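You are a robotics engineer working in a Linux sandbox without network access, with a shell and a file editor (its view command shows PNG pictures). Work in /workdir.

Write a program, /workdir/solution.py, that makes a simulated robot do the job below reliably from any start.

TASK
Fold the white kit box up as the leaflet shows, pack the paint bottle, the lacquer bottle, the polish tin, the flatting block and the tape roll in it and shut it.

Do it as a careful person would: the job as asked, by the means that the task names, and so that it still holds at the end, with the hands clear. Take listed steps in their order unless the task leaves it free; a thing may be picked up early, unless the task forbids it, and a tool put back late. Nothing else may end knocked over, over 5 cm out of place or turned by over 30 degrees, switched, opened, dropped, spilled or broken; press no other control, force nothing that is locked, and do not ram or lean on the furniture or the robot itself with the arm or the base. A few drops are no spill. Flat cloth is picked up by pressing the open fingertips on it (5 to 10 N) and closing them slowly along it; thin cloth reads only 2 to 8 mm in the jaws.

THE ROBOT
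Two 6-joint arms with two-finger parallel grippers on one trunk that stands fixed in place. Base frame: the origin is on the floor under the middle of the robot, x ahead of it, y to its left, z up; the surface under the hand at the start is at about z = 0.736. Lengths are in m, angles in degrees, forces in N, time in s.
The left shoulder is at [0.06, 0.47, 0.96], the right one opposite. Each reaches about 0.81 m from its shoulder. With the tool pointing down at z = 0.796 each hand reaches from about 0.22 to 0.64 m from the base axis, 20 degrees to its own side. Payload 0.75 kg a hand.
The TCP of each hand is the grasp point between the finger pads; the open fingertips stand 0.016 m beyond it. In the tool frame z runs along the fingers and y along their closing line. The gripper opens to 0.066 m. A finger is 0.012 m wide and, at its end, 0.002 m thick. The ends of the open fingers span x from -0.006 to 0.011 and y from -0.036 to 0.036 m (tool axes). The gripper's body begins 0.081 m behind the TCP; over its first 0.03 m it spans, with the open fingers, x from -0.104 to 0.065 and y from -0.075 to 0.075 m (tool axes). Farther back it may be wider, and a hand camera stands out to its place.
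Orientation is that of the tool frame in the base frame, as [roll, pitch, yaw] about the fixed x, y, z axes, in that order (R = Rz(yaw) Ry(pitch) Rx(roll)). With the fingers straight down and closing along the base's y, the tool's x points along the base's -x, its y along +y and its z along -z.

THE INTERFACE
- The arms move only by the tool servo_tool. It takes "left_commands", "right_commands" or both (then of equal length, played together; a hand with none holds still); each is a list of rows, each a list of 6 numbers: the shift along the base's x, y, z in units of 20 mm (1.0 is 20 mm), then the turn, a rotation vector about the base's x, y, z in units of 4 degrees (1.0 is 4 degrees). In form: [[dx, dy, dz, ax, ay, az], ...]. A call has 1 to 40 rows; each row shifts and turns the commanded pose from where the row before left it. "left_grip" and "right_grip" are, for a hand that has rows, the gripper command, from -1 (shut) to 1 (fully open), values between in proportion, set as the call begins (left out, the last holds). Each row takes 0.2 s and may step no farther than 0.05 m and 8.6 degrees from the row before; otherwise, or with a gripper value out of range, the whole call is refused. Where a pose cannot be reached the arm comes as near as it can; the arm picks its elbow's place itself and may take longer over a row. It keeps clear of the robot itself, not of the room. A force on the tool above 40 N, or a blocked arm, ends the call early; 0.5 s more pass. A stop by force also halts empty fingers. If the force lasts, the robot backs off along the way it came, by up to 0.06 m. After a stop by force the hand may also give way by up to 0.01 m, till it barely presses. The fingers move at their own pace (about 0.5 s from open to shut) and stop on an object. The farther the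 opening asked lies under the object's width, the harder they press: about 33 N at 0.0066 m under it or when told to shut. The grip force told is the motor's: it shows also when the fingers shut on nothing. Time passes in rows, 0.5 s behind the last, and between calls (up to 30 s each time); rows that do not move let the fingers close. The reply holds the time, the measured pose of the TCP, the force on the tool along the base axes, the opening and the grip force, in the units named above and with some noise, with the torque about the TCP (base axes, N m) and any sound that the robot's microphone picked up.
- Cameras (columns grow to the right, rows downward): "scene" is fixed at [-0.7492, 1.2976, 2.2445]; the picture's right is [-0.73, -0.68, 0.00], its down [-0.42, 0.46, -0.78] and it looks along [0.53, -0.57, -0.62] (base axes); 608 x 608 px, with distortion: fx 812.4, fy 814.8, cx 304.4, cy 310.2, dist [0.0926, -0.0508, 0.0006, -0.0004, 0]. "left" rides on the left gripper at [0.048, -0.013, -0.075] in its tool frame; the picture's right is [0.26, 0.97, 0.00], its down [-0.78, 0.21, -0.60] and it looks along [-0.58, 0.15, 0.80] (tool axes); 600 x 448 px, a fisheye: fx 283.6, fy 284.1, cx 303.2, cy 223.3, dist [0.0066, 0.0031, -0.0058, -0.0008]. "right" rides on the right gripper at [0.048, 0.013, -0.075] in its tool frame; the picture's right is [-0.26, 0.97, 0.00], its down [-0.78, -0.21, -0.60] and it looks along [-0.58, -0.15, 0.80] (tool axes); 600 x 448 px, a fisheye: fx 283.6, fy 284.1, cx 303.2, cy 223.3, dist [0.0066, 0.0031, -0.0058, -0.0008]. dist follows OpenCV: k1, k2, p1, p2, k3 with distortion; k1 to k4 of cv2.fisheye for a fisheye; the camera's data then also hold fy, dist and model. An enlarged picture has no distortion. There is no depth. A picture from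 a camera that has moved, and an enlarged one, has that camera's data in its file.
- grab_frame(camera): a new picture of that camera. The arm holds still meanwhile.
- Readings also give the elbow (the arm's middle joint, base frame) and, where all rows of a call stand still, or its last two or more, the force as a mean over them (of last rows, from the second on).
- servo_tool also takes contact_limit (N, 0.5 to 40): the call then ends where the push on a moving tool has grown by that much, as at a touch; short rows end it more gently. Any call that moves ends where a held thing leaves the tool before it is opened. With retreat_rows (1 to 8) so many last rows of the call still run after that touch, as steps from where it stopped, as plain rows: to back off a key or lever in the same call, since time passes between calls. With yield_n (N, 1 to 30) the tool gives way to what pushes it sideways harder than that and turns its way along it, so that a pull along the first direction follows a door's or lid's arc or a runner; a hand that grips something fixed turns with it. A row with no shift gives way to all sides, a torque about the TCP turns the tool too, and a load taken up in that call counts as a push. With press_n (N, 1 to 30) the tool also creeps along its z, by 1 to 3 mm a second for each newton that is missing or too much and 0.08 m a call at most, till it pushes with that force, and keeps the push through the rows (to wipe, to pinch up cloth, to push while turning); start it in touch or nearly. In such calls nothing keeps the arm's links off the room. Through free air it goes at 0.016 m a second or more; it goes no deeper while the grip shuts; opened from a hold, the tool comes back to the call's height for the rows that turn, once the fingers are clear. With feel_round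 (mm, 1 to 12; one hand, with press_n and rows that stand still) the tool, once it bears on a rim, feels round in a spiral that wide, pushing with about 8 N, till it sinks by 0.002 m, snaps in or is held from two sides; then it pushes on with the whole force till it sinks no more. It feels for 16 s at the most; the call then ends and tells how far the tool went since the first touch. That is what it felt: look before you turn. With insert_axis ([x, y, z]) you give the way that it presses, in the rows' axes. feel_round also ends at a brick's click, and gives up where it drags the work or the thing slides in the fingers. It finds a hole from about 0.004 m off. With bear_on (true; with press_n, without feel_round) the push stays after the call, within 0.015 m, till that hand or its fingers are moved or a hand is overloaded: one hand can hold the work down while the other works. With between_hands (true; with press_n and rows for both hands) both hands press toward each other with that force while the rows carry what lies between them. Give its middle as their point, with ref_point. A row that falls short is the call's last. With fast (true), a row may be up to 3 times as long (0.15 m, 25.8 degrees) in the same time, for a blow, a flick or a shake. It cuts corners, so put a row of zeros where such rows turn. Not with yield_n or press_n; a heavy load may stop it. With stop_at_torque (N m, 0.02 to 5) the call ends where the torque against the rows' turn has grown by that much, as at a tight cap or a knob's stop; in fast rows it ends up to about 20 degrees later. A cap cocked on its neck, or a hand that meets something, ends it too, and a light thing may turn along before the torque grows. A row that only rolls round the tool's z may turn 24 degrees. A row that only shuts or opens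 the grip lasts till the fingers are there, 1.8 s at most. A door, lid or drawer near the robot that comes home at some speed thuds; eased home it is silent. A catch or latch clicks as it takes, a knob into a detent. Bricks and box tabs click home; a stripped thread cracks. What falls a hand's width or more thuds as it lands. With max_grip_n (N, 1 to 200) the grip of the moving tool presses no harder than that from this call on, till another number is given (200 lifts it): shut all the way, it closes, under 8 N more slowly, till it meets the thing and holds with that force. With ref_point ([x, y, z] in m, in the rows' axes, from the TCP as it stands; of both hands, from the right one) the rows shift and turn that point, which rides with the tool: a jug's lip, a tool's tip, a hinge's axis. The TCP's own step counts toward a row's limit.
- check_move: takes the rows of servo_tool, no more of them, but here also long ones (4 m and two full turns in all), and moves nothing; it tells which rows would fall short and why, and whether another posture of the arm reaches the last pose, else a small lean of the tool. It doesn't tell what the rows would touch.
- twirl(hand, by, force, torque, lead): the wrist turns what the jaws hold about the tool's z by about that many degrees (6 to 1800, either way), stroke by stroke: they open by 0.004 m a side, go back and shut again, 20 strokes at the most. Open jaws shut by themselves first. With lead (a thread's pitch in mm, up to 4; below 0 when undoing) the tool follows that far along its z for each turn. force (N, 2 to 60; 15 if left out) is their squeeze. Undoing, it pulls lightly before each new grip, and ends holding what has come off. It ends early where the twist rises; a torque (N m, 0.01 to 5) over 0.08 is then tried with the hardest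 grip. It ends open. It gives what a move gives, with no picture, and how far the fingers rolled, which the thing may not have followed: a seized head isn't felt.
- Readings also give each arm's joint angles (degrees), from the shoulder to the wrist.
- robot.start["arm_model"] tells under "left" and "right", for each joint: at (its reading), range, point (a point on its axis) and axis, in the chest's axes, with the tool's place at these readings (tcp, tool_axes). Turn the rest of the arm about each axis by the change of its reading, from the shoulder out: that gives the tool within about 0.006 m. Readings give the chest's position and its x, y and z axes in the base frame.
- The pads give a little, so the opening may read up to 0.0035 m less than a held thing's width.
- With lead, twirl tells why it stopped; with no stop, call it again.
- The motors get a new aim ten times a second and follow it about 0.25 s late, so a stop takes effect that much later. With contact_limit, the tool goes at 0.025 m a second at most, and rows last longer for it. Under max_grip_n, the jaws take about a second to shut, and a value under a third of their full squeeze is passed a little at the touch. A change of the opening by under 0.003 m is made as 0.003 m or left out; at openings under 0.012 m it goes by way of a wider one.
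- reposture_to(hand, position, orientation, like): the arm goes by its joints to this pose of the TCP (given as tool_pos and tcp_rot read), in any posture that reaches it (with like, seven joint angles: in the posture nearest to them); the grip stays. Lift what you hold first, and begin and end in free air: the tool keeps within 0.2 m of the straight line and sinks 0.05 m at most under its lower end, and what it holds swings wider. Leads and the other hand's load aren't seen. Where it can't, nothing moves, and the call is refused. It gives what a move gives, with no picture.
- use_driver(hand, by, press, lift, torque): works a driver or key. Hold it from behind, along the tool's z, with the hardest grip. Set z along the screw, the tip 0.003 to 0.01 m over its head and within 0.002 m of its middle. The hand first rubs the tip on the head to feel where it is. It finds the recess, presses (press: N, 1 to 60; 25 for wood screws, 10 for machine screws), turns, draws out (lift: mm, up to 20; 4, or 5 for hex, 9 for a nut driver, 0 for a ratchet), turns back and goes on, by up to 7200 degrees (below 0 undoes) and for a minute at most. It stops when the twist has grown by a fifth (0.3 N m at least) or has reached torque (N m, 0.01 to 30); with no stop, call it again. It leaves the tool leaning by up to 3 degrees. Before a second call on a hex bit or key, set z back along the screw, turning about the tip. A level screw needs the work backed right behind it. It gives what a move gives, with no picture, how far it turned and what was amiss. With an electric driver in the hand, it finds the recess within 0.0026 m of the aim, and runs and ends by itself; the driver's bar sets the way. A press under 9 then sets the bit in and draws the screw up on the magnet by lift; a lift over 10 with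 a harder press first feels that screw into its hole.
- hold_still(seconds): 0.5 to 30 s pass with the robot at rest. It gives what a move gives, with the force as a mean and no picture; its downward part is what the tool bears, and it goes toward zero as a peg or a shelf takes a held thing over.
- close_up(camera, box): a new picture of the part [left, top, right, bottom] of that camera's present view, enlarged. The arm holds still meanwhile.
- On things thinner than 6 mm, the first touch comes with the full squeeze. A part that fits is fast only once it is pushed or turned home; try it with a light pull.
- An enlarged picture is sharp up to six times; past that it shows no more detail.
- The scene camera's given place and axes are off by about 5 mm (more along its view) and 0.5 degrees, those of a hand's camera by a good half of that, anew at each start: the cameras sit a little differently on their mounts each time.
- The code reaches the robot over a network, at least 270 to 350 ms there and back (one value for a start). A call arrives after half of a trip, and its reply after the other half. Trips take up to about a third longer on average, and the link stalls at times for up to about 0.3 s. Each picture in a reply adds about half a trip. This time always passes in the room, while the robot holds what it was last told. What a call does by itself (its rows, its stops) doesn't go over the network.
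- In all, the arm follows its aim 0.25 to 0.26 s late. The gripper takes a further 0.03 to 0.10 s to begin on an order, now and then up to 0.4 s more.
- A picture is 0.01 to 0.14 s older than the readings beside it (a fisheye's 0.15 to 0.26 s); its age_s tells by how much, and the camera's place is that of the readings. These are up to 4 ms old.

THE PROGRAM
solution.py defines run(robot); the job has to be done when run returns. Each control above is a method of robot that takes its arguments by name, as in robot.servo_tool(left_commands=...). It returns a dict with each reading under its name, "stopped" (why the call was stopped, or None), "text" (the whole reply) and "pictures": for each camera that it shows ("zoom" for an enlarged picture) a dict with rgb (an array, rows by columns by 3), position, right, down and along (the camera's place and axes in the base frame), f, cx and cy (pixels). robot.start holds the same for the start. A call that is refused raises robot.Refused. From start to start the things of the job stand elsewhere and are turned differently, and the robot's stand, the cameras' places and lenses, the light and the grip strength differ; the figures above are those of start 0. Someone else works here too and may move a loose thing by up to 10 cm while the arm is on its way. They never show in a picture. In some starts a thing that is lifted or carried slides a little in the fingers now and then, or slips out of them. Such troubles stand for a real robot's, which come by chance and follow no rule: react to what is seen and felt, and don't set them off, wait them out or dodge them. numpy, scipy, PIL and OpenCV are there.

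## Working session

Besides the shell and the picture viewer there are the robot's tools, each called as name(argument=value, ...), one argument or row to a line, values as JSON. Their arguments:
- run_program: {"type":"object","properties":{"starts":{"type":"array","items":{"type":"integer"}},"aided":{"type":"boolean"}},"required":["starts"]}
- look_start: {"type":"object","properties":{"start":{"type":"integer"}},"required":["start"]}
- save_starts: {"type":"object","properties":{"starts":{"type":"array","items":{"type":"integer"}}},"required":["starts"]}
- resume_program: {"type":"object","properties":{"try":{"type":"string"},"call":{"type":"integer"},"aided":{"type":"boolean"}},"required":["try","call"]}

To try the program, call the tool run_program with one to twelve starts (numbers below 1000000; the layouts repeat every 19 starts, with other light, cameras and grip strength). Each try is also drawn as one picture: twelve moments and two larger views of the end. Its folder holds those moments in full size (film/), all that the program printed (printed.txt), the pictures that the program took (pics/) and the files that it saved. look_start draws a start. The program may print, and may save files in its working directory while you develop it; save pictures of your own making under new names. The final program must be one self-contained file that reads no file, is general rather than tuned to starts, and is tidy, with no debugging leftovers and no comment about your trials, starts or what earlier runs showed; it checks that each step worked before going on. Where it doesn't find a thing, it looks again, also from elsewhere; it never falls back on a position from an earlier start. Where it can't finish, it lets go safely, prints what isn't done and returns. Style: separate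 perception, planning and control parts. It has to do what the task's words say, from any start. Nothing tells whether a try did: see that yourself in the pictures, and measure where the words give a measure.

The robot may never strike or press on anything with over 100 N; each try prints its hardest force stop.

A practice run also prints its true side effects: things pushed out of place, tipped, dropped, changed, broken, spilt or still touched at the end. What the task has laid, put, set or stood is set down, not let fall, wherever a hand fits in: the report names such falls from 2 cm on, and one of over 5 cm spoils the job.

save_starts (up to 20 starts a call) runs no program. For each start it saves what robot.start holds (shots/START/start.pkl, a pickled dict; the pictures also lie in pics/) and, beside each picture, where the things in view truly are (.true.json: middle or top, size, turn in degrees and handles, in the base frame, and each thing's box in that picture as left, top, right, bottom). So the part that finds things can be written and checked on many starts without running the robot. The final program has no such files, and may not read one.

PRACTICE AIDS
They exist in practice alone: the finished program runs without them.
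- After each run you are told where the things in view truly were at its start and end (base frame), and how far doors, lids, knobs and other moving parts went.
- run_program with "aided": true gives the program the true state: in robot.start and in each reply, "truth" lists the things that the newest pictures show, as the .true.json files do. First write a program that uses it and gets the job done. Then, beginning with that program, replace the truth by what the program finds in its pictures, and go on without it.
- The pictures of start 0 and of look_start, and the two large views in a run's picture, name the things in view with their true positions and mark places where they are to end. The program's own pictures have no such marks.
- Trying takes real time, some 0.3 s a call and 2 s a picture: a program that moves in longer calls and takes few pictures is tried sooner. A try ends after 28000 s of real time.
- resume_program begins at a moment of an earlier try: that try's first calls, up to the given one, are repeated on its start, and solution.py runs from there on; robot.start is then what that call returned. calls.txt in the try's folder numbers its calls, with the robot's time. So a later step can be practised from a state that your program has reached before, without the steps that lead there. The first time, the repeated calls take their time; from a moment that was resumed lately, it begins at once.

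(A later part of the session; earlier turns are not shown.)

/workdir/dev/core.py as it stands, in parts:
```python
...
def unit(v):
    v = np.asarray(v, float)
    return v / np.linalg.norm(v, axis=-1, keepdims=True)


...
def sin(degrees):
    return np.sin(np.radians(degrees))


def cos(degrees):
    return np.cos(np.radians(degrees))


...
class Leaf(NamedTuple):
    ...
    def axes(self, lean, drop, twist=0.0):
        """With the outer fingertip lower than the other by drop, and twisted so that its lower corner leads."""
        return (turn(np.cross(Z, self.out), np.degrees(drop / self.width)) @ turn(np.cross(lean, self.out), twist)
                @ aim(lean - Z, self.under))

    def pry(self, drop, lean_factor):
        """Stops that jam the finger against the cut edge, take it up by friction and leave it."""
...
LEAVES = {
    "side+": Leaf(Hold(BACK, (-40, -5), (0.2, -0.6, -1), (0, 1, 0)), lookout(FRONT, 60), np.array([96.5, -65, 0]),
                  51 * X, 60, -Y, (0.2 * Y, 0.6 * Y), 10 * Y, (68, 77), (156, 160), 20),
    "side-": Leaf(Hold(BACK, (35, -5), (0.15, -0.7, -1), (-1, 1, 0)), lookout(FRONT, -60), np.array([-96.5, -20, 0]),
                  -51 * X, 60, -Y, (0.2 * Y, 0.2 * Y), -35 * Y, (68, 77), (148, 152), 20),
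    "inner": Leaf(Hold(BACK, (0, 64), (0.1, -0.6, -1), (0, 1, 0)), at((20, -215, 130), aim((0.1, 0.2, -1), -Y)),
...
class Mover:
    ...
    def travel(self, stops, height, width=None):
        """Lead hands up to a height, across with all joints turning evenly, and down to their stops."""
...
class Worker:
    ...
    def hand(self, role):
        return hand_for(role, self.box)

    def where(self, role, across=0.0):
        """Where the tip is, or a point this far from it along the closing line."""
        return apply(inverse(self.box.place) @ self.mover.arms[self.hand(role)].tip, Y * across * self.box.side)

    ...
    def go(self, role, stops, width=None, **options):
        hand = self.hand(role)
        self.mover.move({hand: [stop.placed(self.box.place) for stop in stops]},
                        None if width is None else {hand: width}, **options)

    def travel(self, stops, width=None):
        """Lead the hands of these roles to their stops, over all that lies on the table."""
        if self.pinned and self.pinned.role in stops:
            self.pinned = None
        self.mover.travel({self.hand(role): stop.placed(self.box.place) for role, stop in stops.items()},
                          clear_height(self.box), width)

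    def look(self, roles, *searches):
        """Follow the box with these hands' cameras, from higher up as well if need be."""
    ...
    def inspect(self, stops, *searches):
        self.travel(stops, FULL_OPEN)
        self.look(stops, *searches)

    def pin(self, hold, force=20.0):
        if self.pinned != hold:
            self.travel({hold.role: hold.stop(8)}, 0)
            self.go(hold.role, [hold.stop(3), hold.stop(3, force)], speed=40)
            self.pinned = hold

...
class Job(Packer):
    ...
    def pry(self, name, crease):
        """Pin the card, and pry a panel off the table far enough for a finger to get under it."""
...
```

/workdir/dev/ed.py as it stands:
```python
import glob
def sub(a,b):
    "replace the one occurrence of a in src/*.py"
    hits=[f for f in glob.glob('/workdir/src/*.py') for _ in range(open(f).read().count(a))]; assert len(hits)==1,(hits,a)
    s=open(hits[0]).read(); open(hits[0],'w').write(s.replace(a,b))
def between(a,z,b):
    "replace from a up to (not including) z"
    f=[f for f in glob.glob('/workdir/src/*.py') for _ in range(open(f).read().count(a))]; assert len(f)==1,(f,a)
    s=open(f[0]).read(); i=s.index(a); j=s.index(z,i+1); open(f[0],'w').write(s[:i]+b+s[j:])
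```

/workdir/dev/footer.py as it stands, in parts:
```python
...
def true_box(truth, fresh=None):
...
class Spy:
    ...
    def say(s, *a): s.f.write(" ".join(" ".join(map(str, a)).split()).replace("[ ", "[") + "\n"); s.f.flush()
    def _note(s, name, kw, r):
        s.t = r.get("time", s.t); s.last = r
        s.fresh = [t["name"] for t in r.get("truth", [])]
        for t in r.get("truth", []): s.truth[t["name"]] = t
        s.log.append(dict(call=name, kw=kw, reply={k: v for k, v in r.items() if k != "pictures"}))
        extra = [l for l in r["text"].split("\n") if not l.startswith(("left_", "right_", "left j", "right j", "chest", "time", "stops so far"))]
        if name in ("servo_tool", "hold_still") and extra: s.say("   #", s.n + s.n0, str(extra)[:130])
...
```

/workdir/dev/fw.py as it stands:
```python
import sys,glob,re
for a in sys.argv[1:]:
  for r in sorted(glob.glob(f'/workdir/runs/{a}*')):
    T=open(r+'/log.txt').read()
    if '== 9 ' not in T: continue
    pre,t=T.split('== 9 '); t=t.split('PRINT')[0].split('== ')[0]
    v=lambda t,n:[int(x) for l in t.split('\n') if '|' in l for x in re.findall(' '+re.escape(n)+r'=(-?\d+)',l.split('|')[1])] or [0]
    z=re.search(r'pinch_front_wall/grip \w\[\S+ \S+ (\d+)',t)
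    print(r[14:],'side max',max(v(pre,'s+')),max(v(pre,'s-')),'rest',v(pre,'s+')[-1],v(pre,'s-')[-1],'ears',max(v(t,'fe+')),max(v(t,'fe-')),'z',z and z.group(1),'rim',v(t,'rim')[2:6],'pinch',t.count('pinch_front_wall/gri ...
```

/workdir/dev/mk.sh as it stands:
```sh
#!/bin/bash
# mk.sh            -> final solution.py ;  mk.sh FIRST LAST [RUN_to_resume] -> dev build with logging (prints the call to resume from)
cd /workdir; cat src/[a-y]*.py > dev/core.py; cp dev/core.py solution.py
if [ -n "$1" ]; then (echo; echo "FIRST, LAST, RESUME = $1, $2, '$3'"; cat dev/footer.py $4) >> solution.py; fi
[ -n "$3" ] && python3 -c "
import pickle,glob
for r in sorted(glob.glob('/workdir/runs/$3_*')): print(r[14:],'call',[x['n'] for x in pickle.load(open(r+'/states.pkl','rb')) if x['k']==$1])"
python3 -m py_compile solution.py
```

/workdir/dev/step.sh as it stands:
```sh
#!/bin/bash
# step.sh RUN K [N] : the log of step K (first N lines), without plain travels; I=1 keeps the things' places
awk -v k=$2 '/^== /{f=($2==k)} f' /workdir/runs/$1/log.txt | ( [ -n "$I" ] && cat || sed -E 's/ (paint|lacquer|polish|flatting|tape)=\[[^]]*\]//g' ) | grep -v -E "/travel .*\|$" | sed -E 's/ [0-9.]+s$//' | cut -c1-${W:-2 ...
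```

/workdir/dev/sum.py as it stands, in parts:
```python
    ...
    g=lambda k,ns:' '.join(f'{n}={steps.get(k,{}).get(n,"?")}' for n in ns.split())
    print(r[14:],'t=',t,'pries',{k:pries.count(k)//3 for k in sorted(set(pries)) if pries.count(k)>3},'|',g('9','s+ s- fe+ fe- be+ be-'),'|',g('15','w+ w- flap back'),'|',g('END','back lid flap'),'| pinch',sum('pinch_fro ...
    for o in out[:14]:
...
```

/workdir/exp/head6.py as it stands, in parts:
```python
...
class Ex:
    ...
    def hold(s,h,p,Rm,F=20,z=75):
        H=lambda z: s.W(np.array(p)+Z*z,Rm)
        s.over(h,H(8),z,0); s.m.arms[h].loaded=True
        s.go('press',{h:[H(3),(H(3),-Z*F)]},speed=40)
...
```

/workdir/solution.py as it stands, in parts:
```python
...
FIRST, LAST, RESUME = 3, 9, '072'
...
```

```bash
cd /workdir && dev/step.sh 076_start27 3; dev/step.sh 072_start27 3 40 | grep -v LOOK; dev/step.sh 072_start24 3 12; cat dev/q.py
```

```text
== 3 fold side+ call 90 t=179
91 inspect/travel l[57 -149 128] e[-3 1 -2] F[-11 6 0] w66 | box=[408 53 0 0]
LOOK [2] ok fit [94] [409.3 51.7 -0. ] d[1.3 -1.3 -0. ] s+=-0(0?)
94 pry/pin r[-42 -5 4] e[-2 0 1] F[5 9 25] w0 |
LOOK [5] ok fit [93] [409.9 52.7 -0.1] d[1.9 -1.3 -0.1] s+=-1(0)
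97 fold_leaf/pry l[118 -54 3] e[-1 -1 0] F[20 -6 -1] w62 |
98 fold_leaf/pry l[118 -55 8] e[2 -2 1] F[26 -8 -7] w62 | s+=6
99 fold_leaf/pry l[117 -55 13] e[3 -2 2] F[30 -9 -8] w62 | s+=11
100 fold_leaf/pry l[94 -43 15] e[-15 11 -3] F[19 -13 -6] w60 | s+=0
101 fold_leaf/pry l[93 -43 19] e[-15 10 -5] F[16 -10 -7] w60 |
102 fold_leaf/pry l[90 -45 23] e[-14 8 -7] F[18 -12 -5] w60 |
103 fold_leaf/pry l[83 -45 31] e[-14 8 -9] F[18 -11 -6] w60 |
104 fold_leaf/pry l[131 -52 35] e[-1 1 0] F[-21 12 2] w60 |
LOOK [17] ok fit [93] [408.8 53.4 0.5] d[1.8 -0.6 -0.5] s+=-1(0)
109 fold_leaf/pry l[118 -54 3] e[-2 -1 -1] F[30 -12 -3] w62 |
110 fold_leaf/pry l[118 -54 10] e[2 -1 3] F[29 -11 -6] w62 | s+=8 box=[407 55 1 0]
111 fold_leaf/pry l[117 -55 13] e[3 -2 2] F[29 -10 -6] w62 | s+=12
112 fold_leaf/pry l[97 -45 15] e[-13 8 -2] F[17 -12 -7] w60 | s+=0
113 fold_leaf/pry l[93 -45 19] e[-14 8 -5] F[15 -11 -6] w60 |
114 fold_leaf/pry l[88 -46 23] e[-16 7 -7] F[18 -11 -6] w60 |
115 fold_leaf/pry l[82 -49 31] e[-15 4 -9] F[18 -10 -5] w60 |
116 fold_leaf/pry l[131 -54 34] e[0 -1 -1] F[-20 12 2] w60 |
LOOK [29] ok fit [94] [408.1 54.5 1.1] d[2.1 -0.5 0.1] s+=-1(0)
121 fold_leaf/pry l[119 -52 1] e[-1 1 0] F[26 -10 -1] w61 |
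122 fold_leaf/pry l[118 -52 6] e[3 1 2] F[29 -11 -6] w62 | s+=7
123 fold_leaf/pry l[117 -53 11] e[3 0 3] F[25 -8 -7] w62 | s+=12
124 fold_leaf/pry l[97 -41 15] e[-12 12 0] F[15 -10 -5] w60 | s+=2 box=[405 56 2 0]
125 fold_leaf/pry l[92 -44 16] e[-15 9 -5] F[17 -14 -6] w60 |
126 fold_leaf/pry l[89 -44 21] e[-15 9 -7] F[16 -12 -6] w60 |
127 fold_leaf/pry l[81 -47 27] e[-15 6 -10] F[17 -11 -6] w60 |
128 fold_leaf/pry l[131 -53 31] e[0 0 -2] F[-19 13 3] w60 |
LOOK [41] ok fit [93] [407. 55.1 1.6] d[2. -0.9 -0.4] s+=2(2)
PRINT fold side+ the finger slips off the edge
PRINT FAILED 3 fold side+
== 3 fold side+ call 90 t=178
94 pry/pin r[-42 -5 4] e[-2 0 1] F[10 16 24] w0 |
97 fold_leaf/pry l[118 -53 3] e[-2 0 0] F[29 -10 -3] w62 |
98 fold_leaf/pry l[80 -43 32] e[-17 10 -7] F[18 -11 -5] w60 |
99 fold_leaf/pry l[132 -54 35] e[0 -1 -1] F[-21 12 2] w60 |
104 fold_leaf/pry l[118 -50 3] e[-1 3 -1] F[28 -10 -4] w62 |
105 fold_leaf/pry l[80 -44 32] e[-17 10 -7] F[16 -11 -5] w60 |
106 fold_leaf/pry l[132 -52 34] e[0 2 -1] F[-20 12 2] w60 |
111 fold_leaf/pry l[118 -51 1] e[-2 2 0] F[10 0 -4] w62 | box=[406 54 1 0]
112 fold_leaf/pry l[82 -43 30] e[-15 10 -7] F[17 -13 -5] w60 |
113 fold_leaf/pry l[130 -53 36] e[-2 0 3] F[-20 12 2] w60 |
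PRINT fold side+: the finger slips off the edge
117 withdraw r[-43 -3 4] e[-3 2 1] F[-1 -1 4] w0 |
118 withdraw r[-51 19 57] e[0 -3 0] F[8 12 -7] w0 |
123 pry/pin r[-40 -4 4] e[0 1 1] F[6 7 26] w0 |
126 fold_leaf/pry l[119 -51 2] e[-1 2 0] F[26 -9 0] w61 |
127 fold_leaf/pry l[80 -43 31] e[-17 10 -8] F[17 -13 -5] w60 |
128 fold_leaf/pry l[129 -52 34] e[-3 1 -1] F[-22 13 2] w60 |
133 fold_leaf/pry l[118 -53 2] e[-1 0 -1] F[30 -10 -3] w62 |
134 fold_leaf/pry l[80 -43 33] e[-16 10 -6] F[18 -13 -5] w60 |
135 fold_leaf/pry l[131 -54 36] e[-1 -1 1] F[-10 5 1] w60 |
140 fold_leaf/pry l[118 -52 1] e[-1 1 0] F[30 -11 -4] w62 |
141 fold_leaf/pry l[80 -43 31] e[-16 10 -6] F[18 -12 -4] w60 |
142 fold_leaf/pry l[134 -52 34] e[3 1 1] F[-19 13 2] w60 |
PRINT fold side+: the finger slips off the edge
146 withdraw r[-40 -3 4] e[0 2 1] F[2 4 5] w0 | box=[404 55 1 0]
147 withdraw r[-46 23 58] e[2 1 2] F[8 13 -7] w0 |
152 pry/pin r[-41 -6 4] e[-1 -1 1] F[6 13 21] w0 |
== 3 fold side+ call 93 t=194
LOOK [95] ok fit [94] [421.1 -60.2 -0.3] d[7.1 0.8 -0.3] s+=0(0?)
97 pry/pin l[-40 -4 4] e[0 1 1] F[11 -14 23] w0 |
LOOK [98] ok fit [94] [421.7 -60.8 -0.2] d[7.7 0.2 -0.2] s+=0(0)
100 fold_leaf/pry r[119 -52 4] e[-1 1 0] F[30 10 -3] w61 |
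101 fold_leaf/pry r[80 -43 32] e[-16 10 -8] F[11 7 -5] w60 | s+=10 box=[412 -62 -1 0]
102 fold_leaf/pry r[131 -55 35] e[-1 -2 0] F[-20 -12 1] w60 |
LOOK [105] ok fit [93] [419.9 -61.6 -0.9] d[7.9 0.4 0.1] s+=9(10)
107 fold_leaf r[38 -51 36] e[4 -1 8] F[14 6 1] w60 | s+=135
109 fold_leaf r[113 -50 80] e[0 0 -1] F[-1 0 -7] w60 | s+=80
LOOK [111] ok fit [88] [419.6 -61.4 -0.9] d[7.6 0.6 0.1] s+=80(80)
import sys,pickle,re
r='/workdir/runs/'+sys.argv[1]; log=[l for l in pickle.load(open(r+'/log.pkl','rb')) if l['call']!='x']; n0=int(re.search(r'call (\d+)',open(r+'/log.txt').read()).group(1))
for n in map(int,sys.argv[3:]):
    l=log[n-n0]; h={'l':'left','r':'right'}[sys.argv[2]]; print(n,l['reply'][h+'_joint angles'],l['reply'][h+'_tool_pos'],l['reply'][h+'_ft_force'],l['reply'][h+'_grip_force'],[x for x in l['reply']['text'].split('\n') if not x.startswith(('left_','right_','left j','right j','chest','time','stops so'))])
```

```bash
cd /workdir && cat > exp/p4.py <<'EOF'
def experiment(job, d):
    name = {12: "wing-", 3: "side+", 11: "wing+", 4: "side-"}[FIRST]; leaf = LEAVES[name]; role = 1 - leaf.hold.role; hand = job.hand(role)
    job.inspect({role: leaf.lookout}); job.pin(leaf.hold); job.look([role]); arm = job.mover.arms[hand]
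    for lateral, force, drop, over in VARIANTS:
        length, outward = np.linalg.norm(leaf.out), unit(leaf.out)
        stop = partial(leaf.stop, leaf.axes(leaf.leans[0], drop, 60 * np.linalg.norm(leaf.leans[0])))
        jam = -force * outward + lateral * Y
        way = [stop(length + 11, 6), stop(length + 7, -1.5), stop(length + 7, -1.5, -3 * Z), stop(length, -1.5, jam - 5 * Z)]
        for a in (4, 8, 11, 14, 17, 21):
            push = jam * cos(a) + Z * (2 - force * sin(a)) + min(3, 0.2 * a) * (Z * cos(a) - outward * sin(a))
            way.append(stop(length * cos(a) - over * min(1, a / 15) ** 0.5, length * sin(a) - 1.5, push))
        job.travel({role: way[0]}, leaf.width)
        job.go(role, way[1:4], speed=30); res = []
        for s in way[4:]:
            job.go(role, [s], speed=30); a = true_box(d.truth)["folds"][name]
            res += ["%.1f z%.1f g%.1f" % (a, job.where(role)[2], d.last[hand + "_grip_force"]), arm.force.round().astype(int), "|"]
            if a < 3 and len(res) > 3: break
        d.say("TRY", lateral, force, drop, over, ":", *res, np.round(true_box(d.truth)["spot"]))
        job.go(role, [stop(length + 12, length * 0.6)])
        job.inspect({role: leaf.lookout})
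        if true_box(d.truth)["folds"][name] > 3: break
VARIANTS = [(3, 8, 6.5, 8), (0, 8, 6.5, 8), (-3, 8, 6.5, 8), (0, 12, 6.5, 8), (-3, 12, 6.5, 8), (0, 16, 6.5, 8)]
EOF
dev/mk.sh 3 3 072 exp/p4.py >/dev/null
```

```text
(no output)
```

resume_program(
  try="072_start27",
  call=90,
  aided=true,
)

```text
start 27: the program ran to its end; ended at 252 s after 46 calls; force stops 0; side effects: kit box is still touched; picture: runs/077_start27/film.png
truly, at the start (base frame, m): white kit box middle [0.488, -0.014, 0.732], turned 179.0 degrees; paint bottle middle [0.297, -0.326, 0.741], turned 13.0 degrees; white kit box inside top [0.488, -0.016, 0.733], turned 179.0 degrees; lacquer bottle middle [0.553, -0.424, 0.741], turned 93.0 degrees; polish tin middle [0.366, -0.42, 0.74], turned 127.0 degrees; flatting block middle [0.403, 0.297, 0.74], turned -30.0 degrees; tape roll middle [0.574, 0.3, 0.739], turned -81.0 degrees; white kit box right front ear middle [0.368, 0.101, 0.732], turned to -0.0 degrees (shut 90.0, open 0.0); white kit box right side middle [0.366, -0.011, 0.732], turned to 0.0 degrees (shut 90.0, open 0.0); white kit box right lid wing middle [0.372, -0.234, 0.732], turned to 0.0 degrees (shut 90.0, open 0.0); white kit box front wall middle [0.49, 0.098, 0.732], turned to -0.0 degrees (shut 90.0, open 0.0); white kit box wall top middle [0.491, 0.127, 0.732], turned to -0.0 degrees (shut 90.0, open 0.0); white kit box inner wall middle [0.492, 0.156, 0.732], turned to -0.0 degrees (shut 90.0, open 0.0); white kit box right back ear middle [0.364, -0.123, 0.732], turned to 0.0 degrees (shut 90.0, open 0.0); white kit box lid middle [0.484, -0.233, 0.732], turned to 0.0 degrees (shut 90.0, open 0.0); white kit box back wall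 middle [0.486, -0.126, 0.732], turned to -0.0 degrees (shut 90.0, open 0.0)
truly, at the end (base frame, m): white kit box middle [0.403, 0.056, 0.732], turned -177.0 degrees; paint bottle middle [0.297, -0.326, 0.741], turned 13.0 degrees; white kit box inside top [0.403, 0.055, 0.733], turned -177.0 degrees; lacquer bottle middle [0.553, -0.424, 0.741], turned 93.0 degrees; polish tin middle [0.366, -0.42, 0.74], turned 127.0 degrees; tape roll middle [0.574, 0.3, 0.739], turned -81.0 degrees; white kit box right side middle [0.281, 0.051, 0.732], turned to 0.0 degrees (shut 90.0, open 0.0); white kit box back wall middle [0.408, -0.056, 0.732], turned to 0.0 degrees (shut 90.0, open 0.0); white kit box front wall middle [0.398, 0.169, 0.732], turned to 0.0 degrees (shut 90.0, open 0.0); white kit box right back ear middle [0.286, -0.061, 0.732], turned to 0.0 degrees (shut 90.0, open 0.0); white kit box right front ear middle [0.276, 0.163, 0.732], turned to 0.0 degrees (shut 90.0, open 0.0); white kit box wall top middle [0.396, 0.197, 0.732], turned to 0.1 degrees (shut 90.0, open 0.0); white kit box inner wall middle [0.395, 0.226, 0.732], turned to -0.0 degrees (shut 90.0, open 0.0); white kit box left front ear middle [0.519, 0.175, 0.733], turned to 0.0 degrees (shut 90.0, open 0.0); white kit box left side middle [0.525, 0.062, 0.733], turned to 3.2 degrees (shut 90.0, open 0.0); white kit box left back ear middle [0.53, -0.05, 0.733], turned to 0.0 degrees (shut 90.0, open 0.0)
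truly, parts that move: white kit box right front ear turns from 90 (shut) to 0 (open) degrees: -0 at the start, -0 to -0 on the way, 0 at the end; white kit box right side turns from 90 (shut) to 0 (open) degrees: 0 at the start, 0 to 0 on the way, 0 at the end; white kit box right lid wing turns from 90 (shut) to 0 (open) degrees: 0 at the start, 0 to 0 on the way, 0 at the end; white kit box front wall turns from 90 (shut) to 0 (open) degrees: -0 at the start, -0 to -0 on the way, 0 at the end; white kit box wall top turns from 90 (shut) to 0 (open) degrees: -0 at the start, -0 to 0.1 on the way, 0.1 at the end; white kit box inner wall turns from 90 (shut) to 0 (open) degrees: -0 at the start, -0 to -0 on the way, -0 at the end; white kit box right back ear turns from 90 (shut) to 0 (open) degrees: 0 at the start, 0 to 0 on the way, 0 at the end; white kit box lid turns from 90 (shut) to 0 (open) degrees: 0 at the start, 0 to 0 on the way, 0 at the end
```

```bash
cd /workdir && grep -E "TRY|Error|#" runs/077_start27/log.txt
```

```text
TRY 3 8 6.5 8 : 6.6 z7.8 g5.2 [30 -10 -7] | 13.4 z13.9 g6.1 [33 -11 -6] | 0.1 z15.7 g0.1 [17 -12 -5] | [407. 53. 0.]
TRY 0 8 6.5 8 : 6.7 z8.0 g4.9 [30 -13 -8] | 10.5 z11.2 g5.2 [30 -13 -7] | 13.6 z13.8 g5.1 [30 -12 -7] | -0.0 z15.1 g0.0 [17 -13 -4] | [406. 54. 1.]
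TRY -3 8 6.5 8 : 5.4 z6.6 g4.8 [29 -13 -7] | 8.4 z9.4 g4.3 [28 -13 -8] | 12.3 z13.0 g5.1 [30 -13 -8] | 0.0 z14.0 g0.0 [17 -12 -6] | [405. 55. 2.]
TRY 0 12 6.5 8 : 7.8 z9.1 g7.3 [33 -10 -6] | 11.8 z12.5 g7.8 [34 -9 -6] | 14.0 z14.2 g6.9 [24 -2 -6] | 18.1 z17.9 g6.8 [33 -7 -6] | 3.2 z18.2 g0.0 [14 -10 -4] | 3.2 z17.0 g0.1 [12 -9 -5] | [403. 56. 3.]
```

```bash
cd /workdir && cat > /tmp/e.py <<'EOF'
from ed import sub, between
sub("def pry(self, drop, lean_factor):","def pry(self, force, drop, lean_factor):")
sub("jam = -8 * outward","jam = -force * outward")
sub("Z * (2 - 8 * sin(a))","Z * (2 - force * sin(a))")
sub('''        for drop in (6.5, 6.5, 2.5):  # at last, the inner finger rides on the card and keeps the outer one off the table
''','''        for force, drop in ((11, 6.5), (13, 6.5), (12, 2.5)):  # at last, the inner finger rides on the card
''')
sub("partial(leaf.pry, drop)","partial(leaf.pry, force, drop)")
EOF
PYTHONPATH=dev python3 /tmp/e.py; dev/mk.sh 3 9 072 >/dev/null
```

```text
(no output)
```

resume_program(
  try="072_start27",
  call=90,
  aided=true,
)

```text
start 27: the program ran to its end; ended at 555 s after 147 calls; force stops 0; side effects: none; picture: runs/078_start27/film.png
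truly, at the start (base frame, m): white kit box middle [0.488, -0.014, 0.732], turned 179.0 degrees; paint bottle middle [0.297, -0.326, 0.741], turned 13.0 degrees; white kit box inside top [0.488, -0.016, 0.733], turned 179.0 degrees; lacquer bottle middle [0.553, -0.424, 0.741], turned 93.0 degrees; polish tin middle [0.366, -0.42, 0.74], turned 127.0 degrees; flatting block middle [0.403, 0.297, 0.74], turned -30.0 degrees; tape roll middle [0.574, 0.3, 0.739], turned -81.0 degrees; white kit box right front ear middle [0.368, 0.101, 0.732], turned to -0.0 degrees (shut 90.0, open 0.0); white kit box right side middle [0.366, -0.011, 0.732], turned to 0.0 degrees (shut 90.0, open 0.0); white kit box right lid wing middle [0.372, -0.234, 0.732], turned to 0.0 degrees (shut 90.0, open 0.0); white kit box front wall middle [0.49, 0.098, 0.732], turned to -0.0 degrees (shut 90.0, open 0.0); white kit box wall top middle [0.491, 0.127, 0.732], turned to -0.0 degrees (shut 90.0, open 0.0); white kit box inner wall middle [0.492, 0.156, 0.732], turned to -0.0 degrees (shut 90.0, open 0.0); white kit box right back ear middle [0.364, -0.123, 0.732], turned to 0.0 degrees (shut 90.0, open 0.0); white kit box lid middle [0.484, -0.233, 0.732], turned to 0.0 degrees (shut 90.0, open 0.0); white kit box back wall middle [0.486, -0.126, 0.732], turned to -0.0 degrees (shut 90.0, open 0.0)
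truly, at the end (base frame, m): white kit box middle [0.411, 0.049, 0.732], turned -180.0 degrees; paint bottle middle [0.297, -0.326, 0.741], turned 13.0 degrees; white kit box inside top [0.411, 0.047, 0.733], turned -180.0 degrees; lacquer bottle middle [0.553, -0.424, 0.741], turned 93.0 degrees; polish tin middle [0.366, -0.42, 0.74], turned 127.0 degrees; flatting block middle [0.395, 0.371, 0.74], turned -30.0 degrees; tape roll middle [0.574, 0.3, 0.739], turned -81.0 degrees; white kit box wall top middle [0.41, 0.132, 0.783], turned to 81.4 degrees (shut 90.0, open 0.0); white kit box front wall middle [0.41, 0.135, 0.757], turned to 89.5 degrees (shut 90.0, open 0.0); white kit box inner wall middle [0.41, 0.128, 0.759], turned to 97.7 degrees (shut 90.0, open 0.0); white kit box right front ear middle [0.342, 0.131, 0.758], turned to 89.6 degrees (shut 90.0, open 0.0); white kit box back wall middle [0.412, -0.064, 0.732], turned to 0.0 degrees (shut 90.0, open 0.0); white kit box right back ear middle [0.343, -0.036, 0.758], turned to 88.9 degrees (shut 90.0, open 0.0); white kit box left back ear middle [0.48, -0.035, 0.758], turned to 89.2 degrees (shut 90.0, open 0.0); white kit box lid middle [0.412, -0.171, 0.732], turned to -0.0 degrees (shut 90.0, open 0.0); white kit box right lid wing middle [0.301, -0.175, 0.732], turned to 0.0 degrees (shut 90.0, open 0.0)
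truly, parts that move: white kit box right front ear turns from 90 (shut) to 0 (open) degrees: -0 at the start, -13.1 to 149.6 on the way, 89.6 at the end; white kit box right side turns from 90 (shut) to 0 (open) degrees: 0 at the start, 0 to 140.9 on the way, 88.9 at the end; white kit box right lid wing turns from 90 (shut) to 0 (open) degrees: 0 at the start, 0 to 0 on the way, 0 at the end; white kit box front wall turns from 90 (shut) to 0 (open) degrees: -0 at the start, -0 to 91.8 on the way, 89.5 at the end; white kit box wall top turns from 90 (shut) to 0 (open) degrees: -0 at the start, -0 to 81.8 on the way, 81.4 at the end; white kit box inner wall turns from 90 (shut) to 0 (open) degrees: -0 at the start, -0 to 124.5 on the way, 97.7 at the end; white kit box right back ear turns from 90 (shut) to 0 (open) degrees: 0 at the start, -0.6 to 148.7 on the way, 88.9 at the end; white kit box lid turns from 90 (shut) to 0 (open) degrees: 0 at the start, 0 to 0 on the way, -0 at the end
```

```bash
cd /workdir && python3 dev/fw.py 078; dev/step.sh 078_start27 3;  dev/step.sh 078_start27 9 40
```

```text
078_start27 side max 139 140 rest 82 81 ears 102 0 z 30 rim [17, 22, 6, 18] pinch 3 press 4
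== 3 fold side+ call 90 t=179
91 inspect/travel l[57 -150 128] e[-3 0 -2] F[-11 6 0] w66 | box=[408 53 0 0]
LOOK [2] ok fit [95] [409.3 51.9 0. ] d[1.3 -1.1 0. ] s+=-0(0?)
94 pry/pin r[-42 -5 4] e[-2 0 1] F[9 14 24] w0 |
LOOK [5] ok fit [93] [409.7 52.4 -0. ] d[1.7 -0.6 -0. ] s+=-1(0)
97 fold_leaf/pry l[118 -54 3] e[-2 -1 0] F[30 -11 -1] w62 |
98 fold_leaf/pry l[116 -55 5] e[1 -2 -2] F[28 -8 -7] w62 | s+=3
99 fold_leaf/pry l[114 -57 11] e[1 -3 1] F[31 -9 -5] w63 | s+=10 box=[406 54 1 0]
100 fold_leaf/pry l[112 -57 19] e[2 -4 2] F[31 -8 -6] w63 | s+=19
101 fold_leaf/pry l[87 -42 20] e[-21 12 -4] F[-2 2 -3] w60 | s+=4
102 fold_leaf/pry l[85 -43 20] e[-19 10 -10] F[17 -11 -7] w60 |
103 fold_leaf/pry l[77 -45 26] e[-20 8 -13] F[18 -12 -6] w60 |
104 fold_leaf/pry l[131 -53 35] e[-1 0 0] F[-12 8 3] w60 |
LOOK [17] ok fit [94] [407.6 53.5 1. ] d[1.6 -0.5 0. ] s+=3(4)
109 fold_leaf/pry l[116 -55 2] e[-4 -2 -1] F[21 -4 -3] w64 |
110 fold_leaf/pry l[115 -55 10] e[0 -2 4] F[31 -10 -5] w63 | s+=12
111 fold_leaf/pry l[114 -55 13] e[1 -2 3] F[31 -10 -5] w64 | s+=16
112 fold_leaf/pry l[110 -55 23] e[1 -2 6] F[31 -9 -3] w64 | s+=28
113 fold_leaf/pry l[108 -55 27] e[1 -2 4] F[28 -7 -3] w63 | s+=34
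114 fold_leaf/pry l[103 -55 34] e[-1 -2 4] F[28 -7 0] w63 | s+=43
115 fold_leaf/pry l[89 -53 39] e[-8 0 0] F[17 -6 0] w62 | s+=64
116 fold_leaf/pry l[131 -54 35] e[-1 -1 0] F[-21 13 2] w60 | s+=31
LOOK [29] ok fit [91] [406.1 54.5 1.5] d[1.1 -0.5 -0.5] s+=30(31)
121 fold_leaf l[39 -51 29] e[8 -1 8] F[10 -2 11] w61 | s+=139 fe+=-9
123 fold_leaf l[113 -50 79] e[1 0 -1] F[2 -1 -7] w60 | s+=85
LOOK [35] ok fit [83] [406.7 54.6 1.6] d[1.7 -0.4 -0.4] s+=85(85)
== 9 lock the front wall call 189 t=458
LOOK [102] ok fit [94] [409.9 49.6 1.4] d[0.9 -0.4 0.4] rim=1(0)
194 pry/pin r[-2 66 4] e[-2 2 1] F[12 11 23] w0 |
LOOK [105] ok fit [93] [410.2 50.2 1.4] d[1.2 0.2 0.4] rim=1(0)
197 roll_front_wall/pry l[6 -167 1] e[-1 2 -1] F[-12 18 10] w52 |
198 roll_front_wall/pry l[7 -166 7] e[1 0 1] F[-1 13 -8] w53 | front=3
199 roll_front_wall/pry l[8 -165 11] e[1 -2 0] F[-5 16 -8] w53 | rim=3 inner=2
200 roll_front_wall/pry l[9 -162 20] e[2 -3 2] F[-4 18 -5] w54 | rim=9 inner=9
201 roll_front_wall/pry l[9 -157 30] e[3 -1 3] F[-4 17 -3] w53 | front=0 rim=17 inner=16 box=[410 48 1 0]
202 roll_front_wall/pry l[9 -148 42] e[3 5 8] F[-5 14 -1] w52 | rim=22 inner=29
203 roll_front_wall/pry l[9 -138 50] e[3 6 5] F[2 7 -4] w51 | inner=42
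204 roll_front_wall/pry l[6 -181 41] e[0 1 1] F[7 -6 -6] w50 | rim=6 inner=17
LOOK [117] ok fit [93] [411.8 48. 0.6] d[1.8 -0. -0.4] rim=22(6)
209 roll_front_wall l[61 -131 77] e[3 -3 -2] F[-2 4 -8] w0 | front=40 rim=18 inner=33
210 roll_front_wall/bear_down l[59 -132 68] e[1 -3 -4] F[-5 4 5] w50 | front=57
211 roll_front_wall/bear_down l[61 -91 65] e[3 -2 2] F[-9 8 6] w50 | front=87
212 roll_front_wall/bear_down l[61 -75 52] e[3 -1 1] F[4 -1 8] w44 | front=92 rim=29 inner=42 fe+=102
213 roll_front_wall/bear_down l[63 -73 42] e[5 0 5] F[-11 9 13] w38 | inner=74 fe+=96
# 214 ['stopped in row 3 (left hand): the held thing left the tool; the commanded pose is now the measured one']
216 roll_front_wall/bear_down l[62 -74 35] e[4 0 8] F[-3 4 7] w32 | front=89 inner=96 fe+=90 s-=83
217 roll_front_wall/bear_down l[62 -74 34] e[4 3 13] F[-14 12 14] w26 | front=90 inner=106 s+=84 fe+=92
218 roll_front_wall/bear_down l[62 -78 32] e[4 4 13] F[-11 10 13] w22 | rim=35 inner=112 fe+=90 s-=85
219 pinch_front_wall/grip l[62 -80 30] e[4 2 11] F[-12 11 13] w16 | rim=39 inner=120 s+=86
220 pinch_front_wall/grip l[62 -80 29] e[4 2 10] F[0 0 1] w27 | rim=35 inner=116 s-=87
221 pinch_front_wall/bear_down l[53 -80 5] e[-5 2 -12] F[4 -5 4] w27 | rim=40 inner=124
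222 pinch_front_wall/grip l[52 -85 3] e[-6 -3 -14] F[2 -2 6] w8 | rim=58 inner=121
224 press_tabs_home/travel l[52 -85 3] e[-6 -3 -14] F[3 -2 7] w8 r[-63 -83 57] e[-5 2 -6] F[-6 -10 4] w0 | rim=60
225 press_tabs_home/settle l[52 -85 3] e[-6 -3 -14] F[3 -3 7] w8 r[-59 -87 63] e[-1 -2 0] F[-8 -15 4] w0 |
226 roll_front_wall/press_tabs_home l[52 -85 2] e[-6 -3 -15] F[2 -3 6] w8 r[-58 -87 57] e[0 -1 4] F[10 23 23] w0 | inner=119
227 press_tabs_home/grip l[52 -84 3] e[-6 -2 -14] F[5 -5 -1] w13 r[-58 -86 56] e[0 -1 3] F[10 22 24] w0 | rim=69 inner=108 s+=88
228 press_tabs_home/grip l[52 -84 2] e[-6 -2 -15] F[3 -3 0] w8 r[-58 -86 56] e[0 0 3] F[10 22 24] w0 | rim=71 inner=109
# 229 ['heard: click, click']
229 press_tabs_home/grip l[52 -85 2] e[-6 -3 -15] F[2 -1 0] w12 r[-58 -85 55] e[0 1 2] F[8 17 23] w0 | rim=80 inner=99 s-=89
230 press_tabs_home/grip l[52 -84 2] e[-6 -2 -15] F[4 -3 0] w8 r[-58 -84 55] e[0 1 2] F[7 16 22] w0 |
233 roll_front_wall/grip l[52 -84 2] e[-6 -2 -15] F[3 -3 1] w66 |
LOOK [146, 147] ok fit [84] [412.1 48.3 0.5] d[1.1 -0.7 0.5] front=89(90) inner=90(98) rim=64(81)
```

```bash
cd /workdir && sed -i 's|pries.count(k)//3 for k in sorted(set(pries)) if pries.count(k)>3|pries.count(k)//8 for k in sorted(set(pries)) if pries.count(k)>8|' dev/sum.py && dev/mk.sh 0 99
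```

```text
(no output)
```

run_program(
  starts=[32,33,35,36,37,38,39,42,45,46,47,48],
  aided=true,
)

```text
start 32: the program ran to its end; ended at 1133 s after 465 calls; force stops 0; side effects: none; picture: runs/079_start32/film.png
truly, at the start (base frame, m): white kit box middle [0.424, -0.05, 0.744], turned -22.0 degrees; paint bottle middle [0.351, -0.291, 0.754], turned 68.0 degrees; white kit box inside top [0.425, -0.048, 0.746], turned -22.0 degrees; lacquer bottle middle [0.287, -0.436, 0.754], turned -127.0 degrees; polish tin middle [0.369, -0.424, 0.753], turned 167.0 degrees; flatting block middle [0.471, 0.481, 0.753], turned 176.0 degrees; tape roll middle [0.548, 0.385, 0.752], turned -167.0 degrees; white kit box left back ear middle [0.352, 0.099, 0.744], turned to 0.0 degrees (shut 90.0, open 0.0); white kit box left lid wing middle [0.402, 0.198, 0.744], turned to 0.0 degrees (shut 90.0, open 0.0); white kit box back wall middle [0.465, 0.055, 0.744], turned to -0.0 degrees (shut 90.0, open 0.0); white kit box lid middle [0.504, 0.154, 0.744], turned to 0.0 degrees (shut 90.0, open 0.0); white kit box left side middle [0.31, -0.005, 0.744], turned to 0.0 degrees (shut 90.0, open 0.0); white kit box inner wall middle [0.362, -0.207, 0.744], turned to -0.0 degrees (shut 90.0, open 0.0); white kit box wall top middle [0.372, -0.181, 0.744], turned to -0.0 degrees (shut 90.0, open 0.0); white kit box lid flap middle [0.542, 0.25, 0.744], turned to 0.0 degrees (shut 90.0, open 0.0); white kit box front wall middle [0.383, -0.154, 0.744], turned to -0.0 degrees (shut 90.0, open 0.0)
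truly, at the end (base frame, m): white kit box middle [0.399, -0.046, 0.744], turned 1.0 degrees; white kit box wall top middle [0.401, -0.13, 0.796], turned to 77.9 degrees (shut 90.0, open 0.0); white kit box front wall middle [0.401, -0.133, 0.77], turned to 89.6 degrees (shut 90.0, open 0.0); white kit box inner wall middle [0.4, -0.126, 0.772], turned to 101.1 degrees (shut 90.0, open 0.0); white kit box lid flap middle [0.4, -0.121, 0.775], turned to 87.5 degrees (shut 90.0, open 0.0); white kit box lid middle [0.399, -0.039, 0.796], turned to 92.1 degrees (shut 90.0, open 0.0); white kit box left lid wing middle [0.309, -0.044, 0.776], turned to 95.2 degrees (shut 90.0, open 0.0); white kit box left side middle [0.302, -0.048, 0.77], turned to 89.2 degrees (shut 90.0, open 0.0); white kit box back wall middle [0.397, 0.042, 0.77], turned to 87.5 degrees (shut 90.0, open 0.0); white kit box right side middle [0.496, -0.044, 0.77], turned to 89.2 degrees (shut 90.0, open 0.0)
truly, parts that move: white kit box left back ear turns from 90 (shut) to 0 (open) degrees: 0 at the start, -10 to 146.5 on the way, 89.6 at the end; white kit box left lid wing turns from 90 (shut) to 0 (open) degrees: 0 at the start, -0.8 to 160.5 on the way, 95.2 at the end; white kit box back wall turns from 90 (shut) to 0 (open) degrees: -0 at the start, -0.1 to 90.5 on the way, 87.5 at the end; white kit box lid turns from 90 (shut) to 0 (open) degrees: 0 at the start, -1 to 92.1 on the way, 92.1 at the end; white kit box left side turns from 90 (shut) to 0 (open) degrees: 0 at the start, 0 to 144.4 on the way, 89.2 at the end; white kit box inner wall turns from 90 (shut) to 0 (open) degrees: -0 at the start, -0 to 121.9 on the way, 101.1 at the end; white kit box wall top turns from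 90 (shut) to 0 (open) degrees: -0 at the start, -0 to 81 on the way, 77.9 at the end; white kit box lid flap turns from 90 (shut) to 0 (open) degrees: 0 at the start, 0 to 99.7 on the way, 87.5 at the end

start 33: the program ran to its end; ended at 1492 s after 759 calls; force stops 0; side effects: none; picture: runs/079_start33/film.png
truly, at the start (base frame, m): white kit box middle [0.466, -0.007, 0.747], turned 3.0 degrees; paint bottle middle [0.321, -0.262, 0.757], turned 102.0 degrees; white kit box inside top [0.466, -0.005, 0.749], turned 3.0 degrees; lacquer bottle middle [0.519, -0.316, 0.757], turned 152.0 degrees; polish tin middle [0.425, -0.308, 0.756], turned -71.0 degrees; flatting block middle [0.542, 0.494, 0.756], turned -17.0 degrees; tape roll middle [0.327, 0.301, 0.755], turned -45.0 degrees; white kit box left front ear middle [0.35, -0.125, 0.747], turned to -0.0 degrees (shut 90.0, open 0.0); white kit box left back ear middle [0.339, 0.099, 0.747], turned to 0.0 degrees (shut 90.0, open 0.0); white kit box left lid wing middle [0.344, 0.21, 0.747], turned to 0.0 degrees (shut 90.0, open 0.0); white kit box inner wall middle [0.475, -0.176, 0.747], turned to -0.0 degrees (shut 90.0, open 0.0); white kit box wall top middle [0.473, -0.148, 0.747], turned to -0.0 degrees (shut 90.0, open 0.0); white kit box front wall middle [0.472, -0.119, 0.747], turned to -0.0 degrees (shut 90.0, open 0.0); white kit box back wall middle [0.461, 0.105, 0.747], turned to -0.0 degrees (shut 90.0, open 0.0); white kit box lid middle [0.455, 0.212, 0.747], turned to 0.0 degrees (shut 90.0, open 0.0); white kit box left side middle [0.344, -0.013, 0.747], turned to 0.0 degrees (shut 90.0, open 0.0)
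truly, at the end (base frame, m): white kit box middle [0.394, -0.11, 0.747], turned 10.0 degrees; paint bottle middle [0.318, -0.351, 0.757], turned 102.0 degrees; white kit box inside top [0.394, -0.109, 0.749], turned 10.0 degrees; lacquer bottle middle [0.519, -0.316, 0.757], turned 152.0 degrees; polish tin middle [0.429, -0.37, 0.756], turned -72.0 degrees; flatting block middle [0.542, 0.494, 0.756], turned -17.0 degrees; tape roll middle [0.341, 0.403, 0.755], turned -45.0 degrees; white kit box wall top middle [0.409, -0.192, 0.799], turned to 77.8 degrees (shut 90.0, open 0.0); white kit box front wall middle [0.409, -0.196, 0.773], turned to 89.6 degrees (shut 90.0, open 0.0); white kit box lid flap middle [0.338, 0.207, 0.747], turned to 0.1 degrees (shut 90.0, open 0.0); white kit box left side middle [0.298, -0.127, 0.773], turned to 88.7 degrees (shut 90.0, open 0.0); white kit box right lid wing middle [0.444, 0.125, 0.767], turned to 96.3 degrees (shut 90.0, open 0.0); white kit box lid middle [0.356, 0.106, 0.747], turned to 0.0 degrees (shut 90.0, open 0.0); white kit box right side middle [0.49, -0.093, 0.773], turned to 88.7 degrees (shut 90.0, open 0.0); white kit box left lid wing middle [0.245, 0.09, 0.747], turned to 0.1 degrees (shut 90.0, open 0.0); white kit box left back ear middle [0.312, -0.039, 0.773], turned to 88.5 degrees (shut 90.0, open 0.0)
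truly, parts that move: white kit box left front ear turns from 90 (shut) to 0 (open) degrees: -0 at the start, -22.5 to 151 on the way, 89.6 at the end; white kit box left back ear turns from 90 (shut) to 0 (open) degrees: 0 at the start, -9.6 to 148.5 on the way, 88.5 at the end; white kit box left lid wing turns from 90 (shut) to 0 (open) degrees: 0 at the start, 0 to 0.1 on the way, 0.1 at the end; white kit box inner wall turns from 90 (shut) to 0 (open) degrees: -0 at the start, -0 to 123.2 on the way, 101.2 at the end; white kit box wall top turns from 90 (shut) to 0 (open) degrees: -0 at the start, -0 to 81.3 on the way, 77.8 at the end; white kit box front wall turns from 90 (shut) to 0 (open) degrees: -0 at the start, -0 to 91.7 on the way, 89.6 at the end; white kit box back wall turns from 90 (shut) to 0 (open) degrees: -0 at the start, -0.1 to -0 on the way, -0 at the end; white kit box lid turns from 90 (shut) to 0 (open) degrees: 0 at the start, 0 to 0.3 on the way, 0 at the end
fold side+: the finger slips off the edge
fold side-: the finger slips off the edge
lock the front wall: stopped in row 2 (right hand): the held thing left the tool; the commanded pose is now the measured one
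fold wing+: the finger slips off the edge
fold wing+: the finger slips off the edge
fold wing+: the finger slips off the edge
fold wing-: the finger slips off the edge
fold wing-: the finger slips off the edge
fold wing-: the finger slips off the edge
fold wing-: the finger slips off the edge
FAILED 12 fold wing-

start 35: the program ran to its end; ended at 1057 s after 448 calls; force stops 0; side effects: none; picture: runs/079_start35/film.png
truly, at the start (base frame, m): white kit box middle [0.398, -0.078, 0.739], turned 4.0 degrees; paint bottle middle [0.287, -0.369, 0.749], turned 46.0 degrees; white kit box inside top [0.398, -0.077, 0.741], turned 4.0 degrees; lacquer bottle middle [0.503, -0.492, 0.749], turned 74.0 degrees; polish tin middle [0.462, -0.375, 0.748], turned -38.0 degrees; flatting block middle [0.439, 0.389, 0.748], turned 148.0 degrees; tape roll middle [0.611, 0.254, 0.747], turned 39.0 degrees; white kit box back wall middle [0.391, 0.034, 0.739], turned to -0.0 degrees (shut 90.0, open 0.0); white kit box lid middle [0.384, 0.141, 0.739], turned to -0.0 degrees (shut 90.0, open 0.0); white kit box left back ear middle [0.269, 0.025, 0.739], turned to 0.0 degrees (shut 90.0, open 0.0); white kit box left lid wing middle [0.272, 0.136, 0.739], turned to 0.0 degrees (shut 90.0, open 0.0); white kit box left side middle [0.276, -0.086, 0.739], turned to 0.0 degrees (shut 90.0, open 0.0); white kit box right back ear middle [0.513, 0.041, 0.739], turned to 0.0 degrees (shut 90.0, open 0.0); white kit box right lid wing middle [0.495, 0.151, 0.739], turned to 0.0 degrees (shut 90.0, open 0.0); white kit box lid flap middle [0.377, 0.243, 0.739], turned to 0.0 degrees (shut 90.0, open 0.0); white kit box inner wall middle [0.41, -0.247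, 0.739], turned to -0.0 degrees (shut 90.0, open 0.0)
truly, at the end (base frame, m): white kit box wall top middle [0.39, -0.134, 0.791], turned to 77.0 degrees (shut 90.0, open 0.0); white kit box front wall middle [0.39, -0.137, 0.765], turned to 89.6 degrees (shut 90.0, open 0.0); white kit box inner wall middle [0.39, -0.13, 0.767], turned to 102.0 degrees (shut 90.0, open 0.0); white kit box lid flap middle [0.39, -0.126, 0.768], turned to 87.0 degrees (shut 90.0, open 0.0); white kit box lid middle [0.389, -0.043, 0.79], turned to 92.7 degrees (shut 90.0, open 0.0); white kit box left lid wing middle [0.299, -0.047, 0.77], turned to 95.3 degrees (shut 90.0, open 0.0); white kit box left side middle [0.292, -0.051, 0.765], turned to 89.3 degrees (shut 90.0, open 0.0); white kit box back wall middle [0.388, 0.037, 0.765], turned to 87.6 degrees (shut 90.0, open 0.0); white kit box right side middle [0.486, -0.049, 0.765], turned to 89.3 degrees (shut 90.0, open 0.0); leaflet middle [0.742, -0.198, 0.87], turned -114.0 degrees
truly, parts that move: white kit box back wall turns from 90 (shut) to 0 (open) degrees: -0 at the start, -0 to 90.5 on the way, 87.6 at the end; white kit box lid turns from 90 (shut) to 0 (open) degrees: -0 at the start, -2.4 to 92.7 on the way, 92.7 at the end; white kit box left back ear turns from 90 (shut) to 0 (open) degrees: 0 at the start, -7.8 to 148.5 on the way, 89.6 at the end; white kit box left lid wing turns from 90 (shut) to 0 (open) degrees: 0 at the start, -0.6 to 160.8 on the way, 95.3 at the end; white kit box left side turns from 90 (shut) to 0 (open) degrees: 0 at the start, 0 to 143.2 on the way, 89.3 at the end; white kit box right back ear turns from 90 (shut) to 0 (open) degrees: 0 at the start, -0.7 to 148.4 on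 the way, 89.6 at the end; white kit box right lid wing turns from 90 (shut) to 0 (open) degrees: 0 at the start, 0 to 157.5 on the way, 93.3 at the end; white kit box lid flap turns from 90 (shut) to 0 (open) degrees: 0 at the start, 0 to 101.2 on the way, 87 at the end

start 36: the program ran to its end; ended at 817 s after 334 calls; force stops 0; side effects: none; picture: runs/079_start36/film.png
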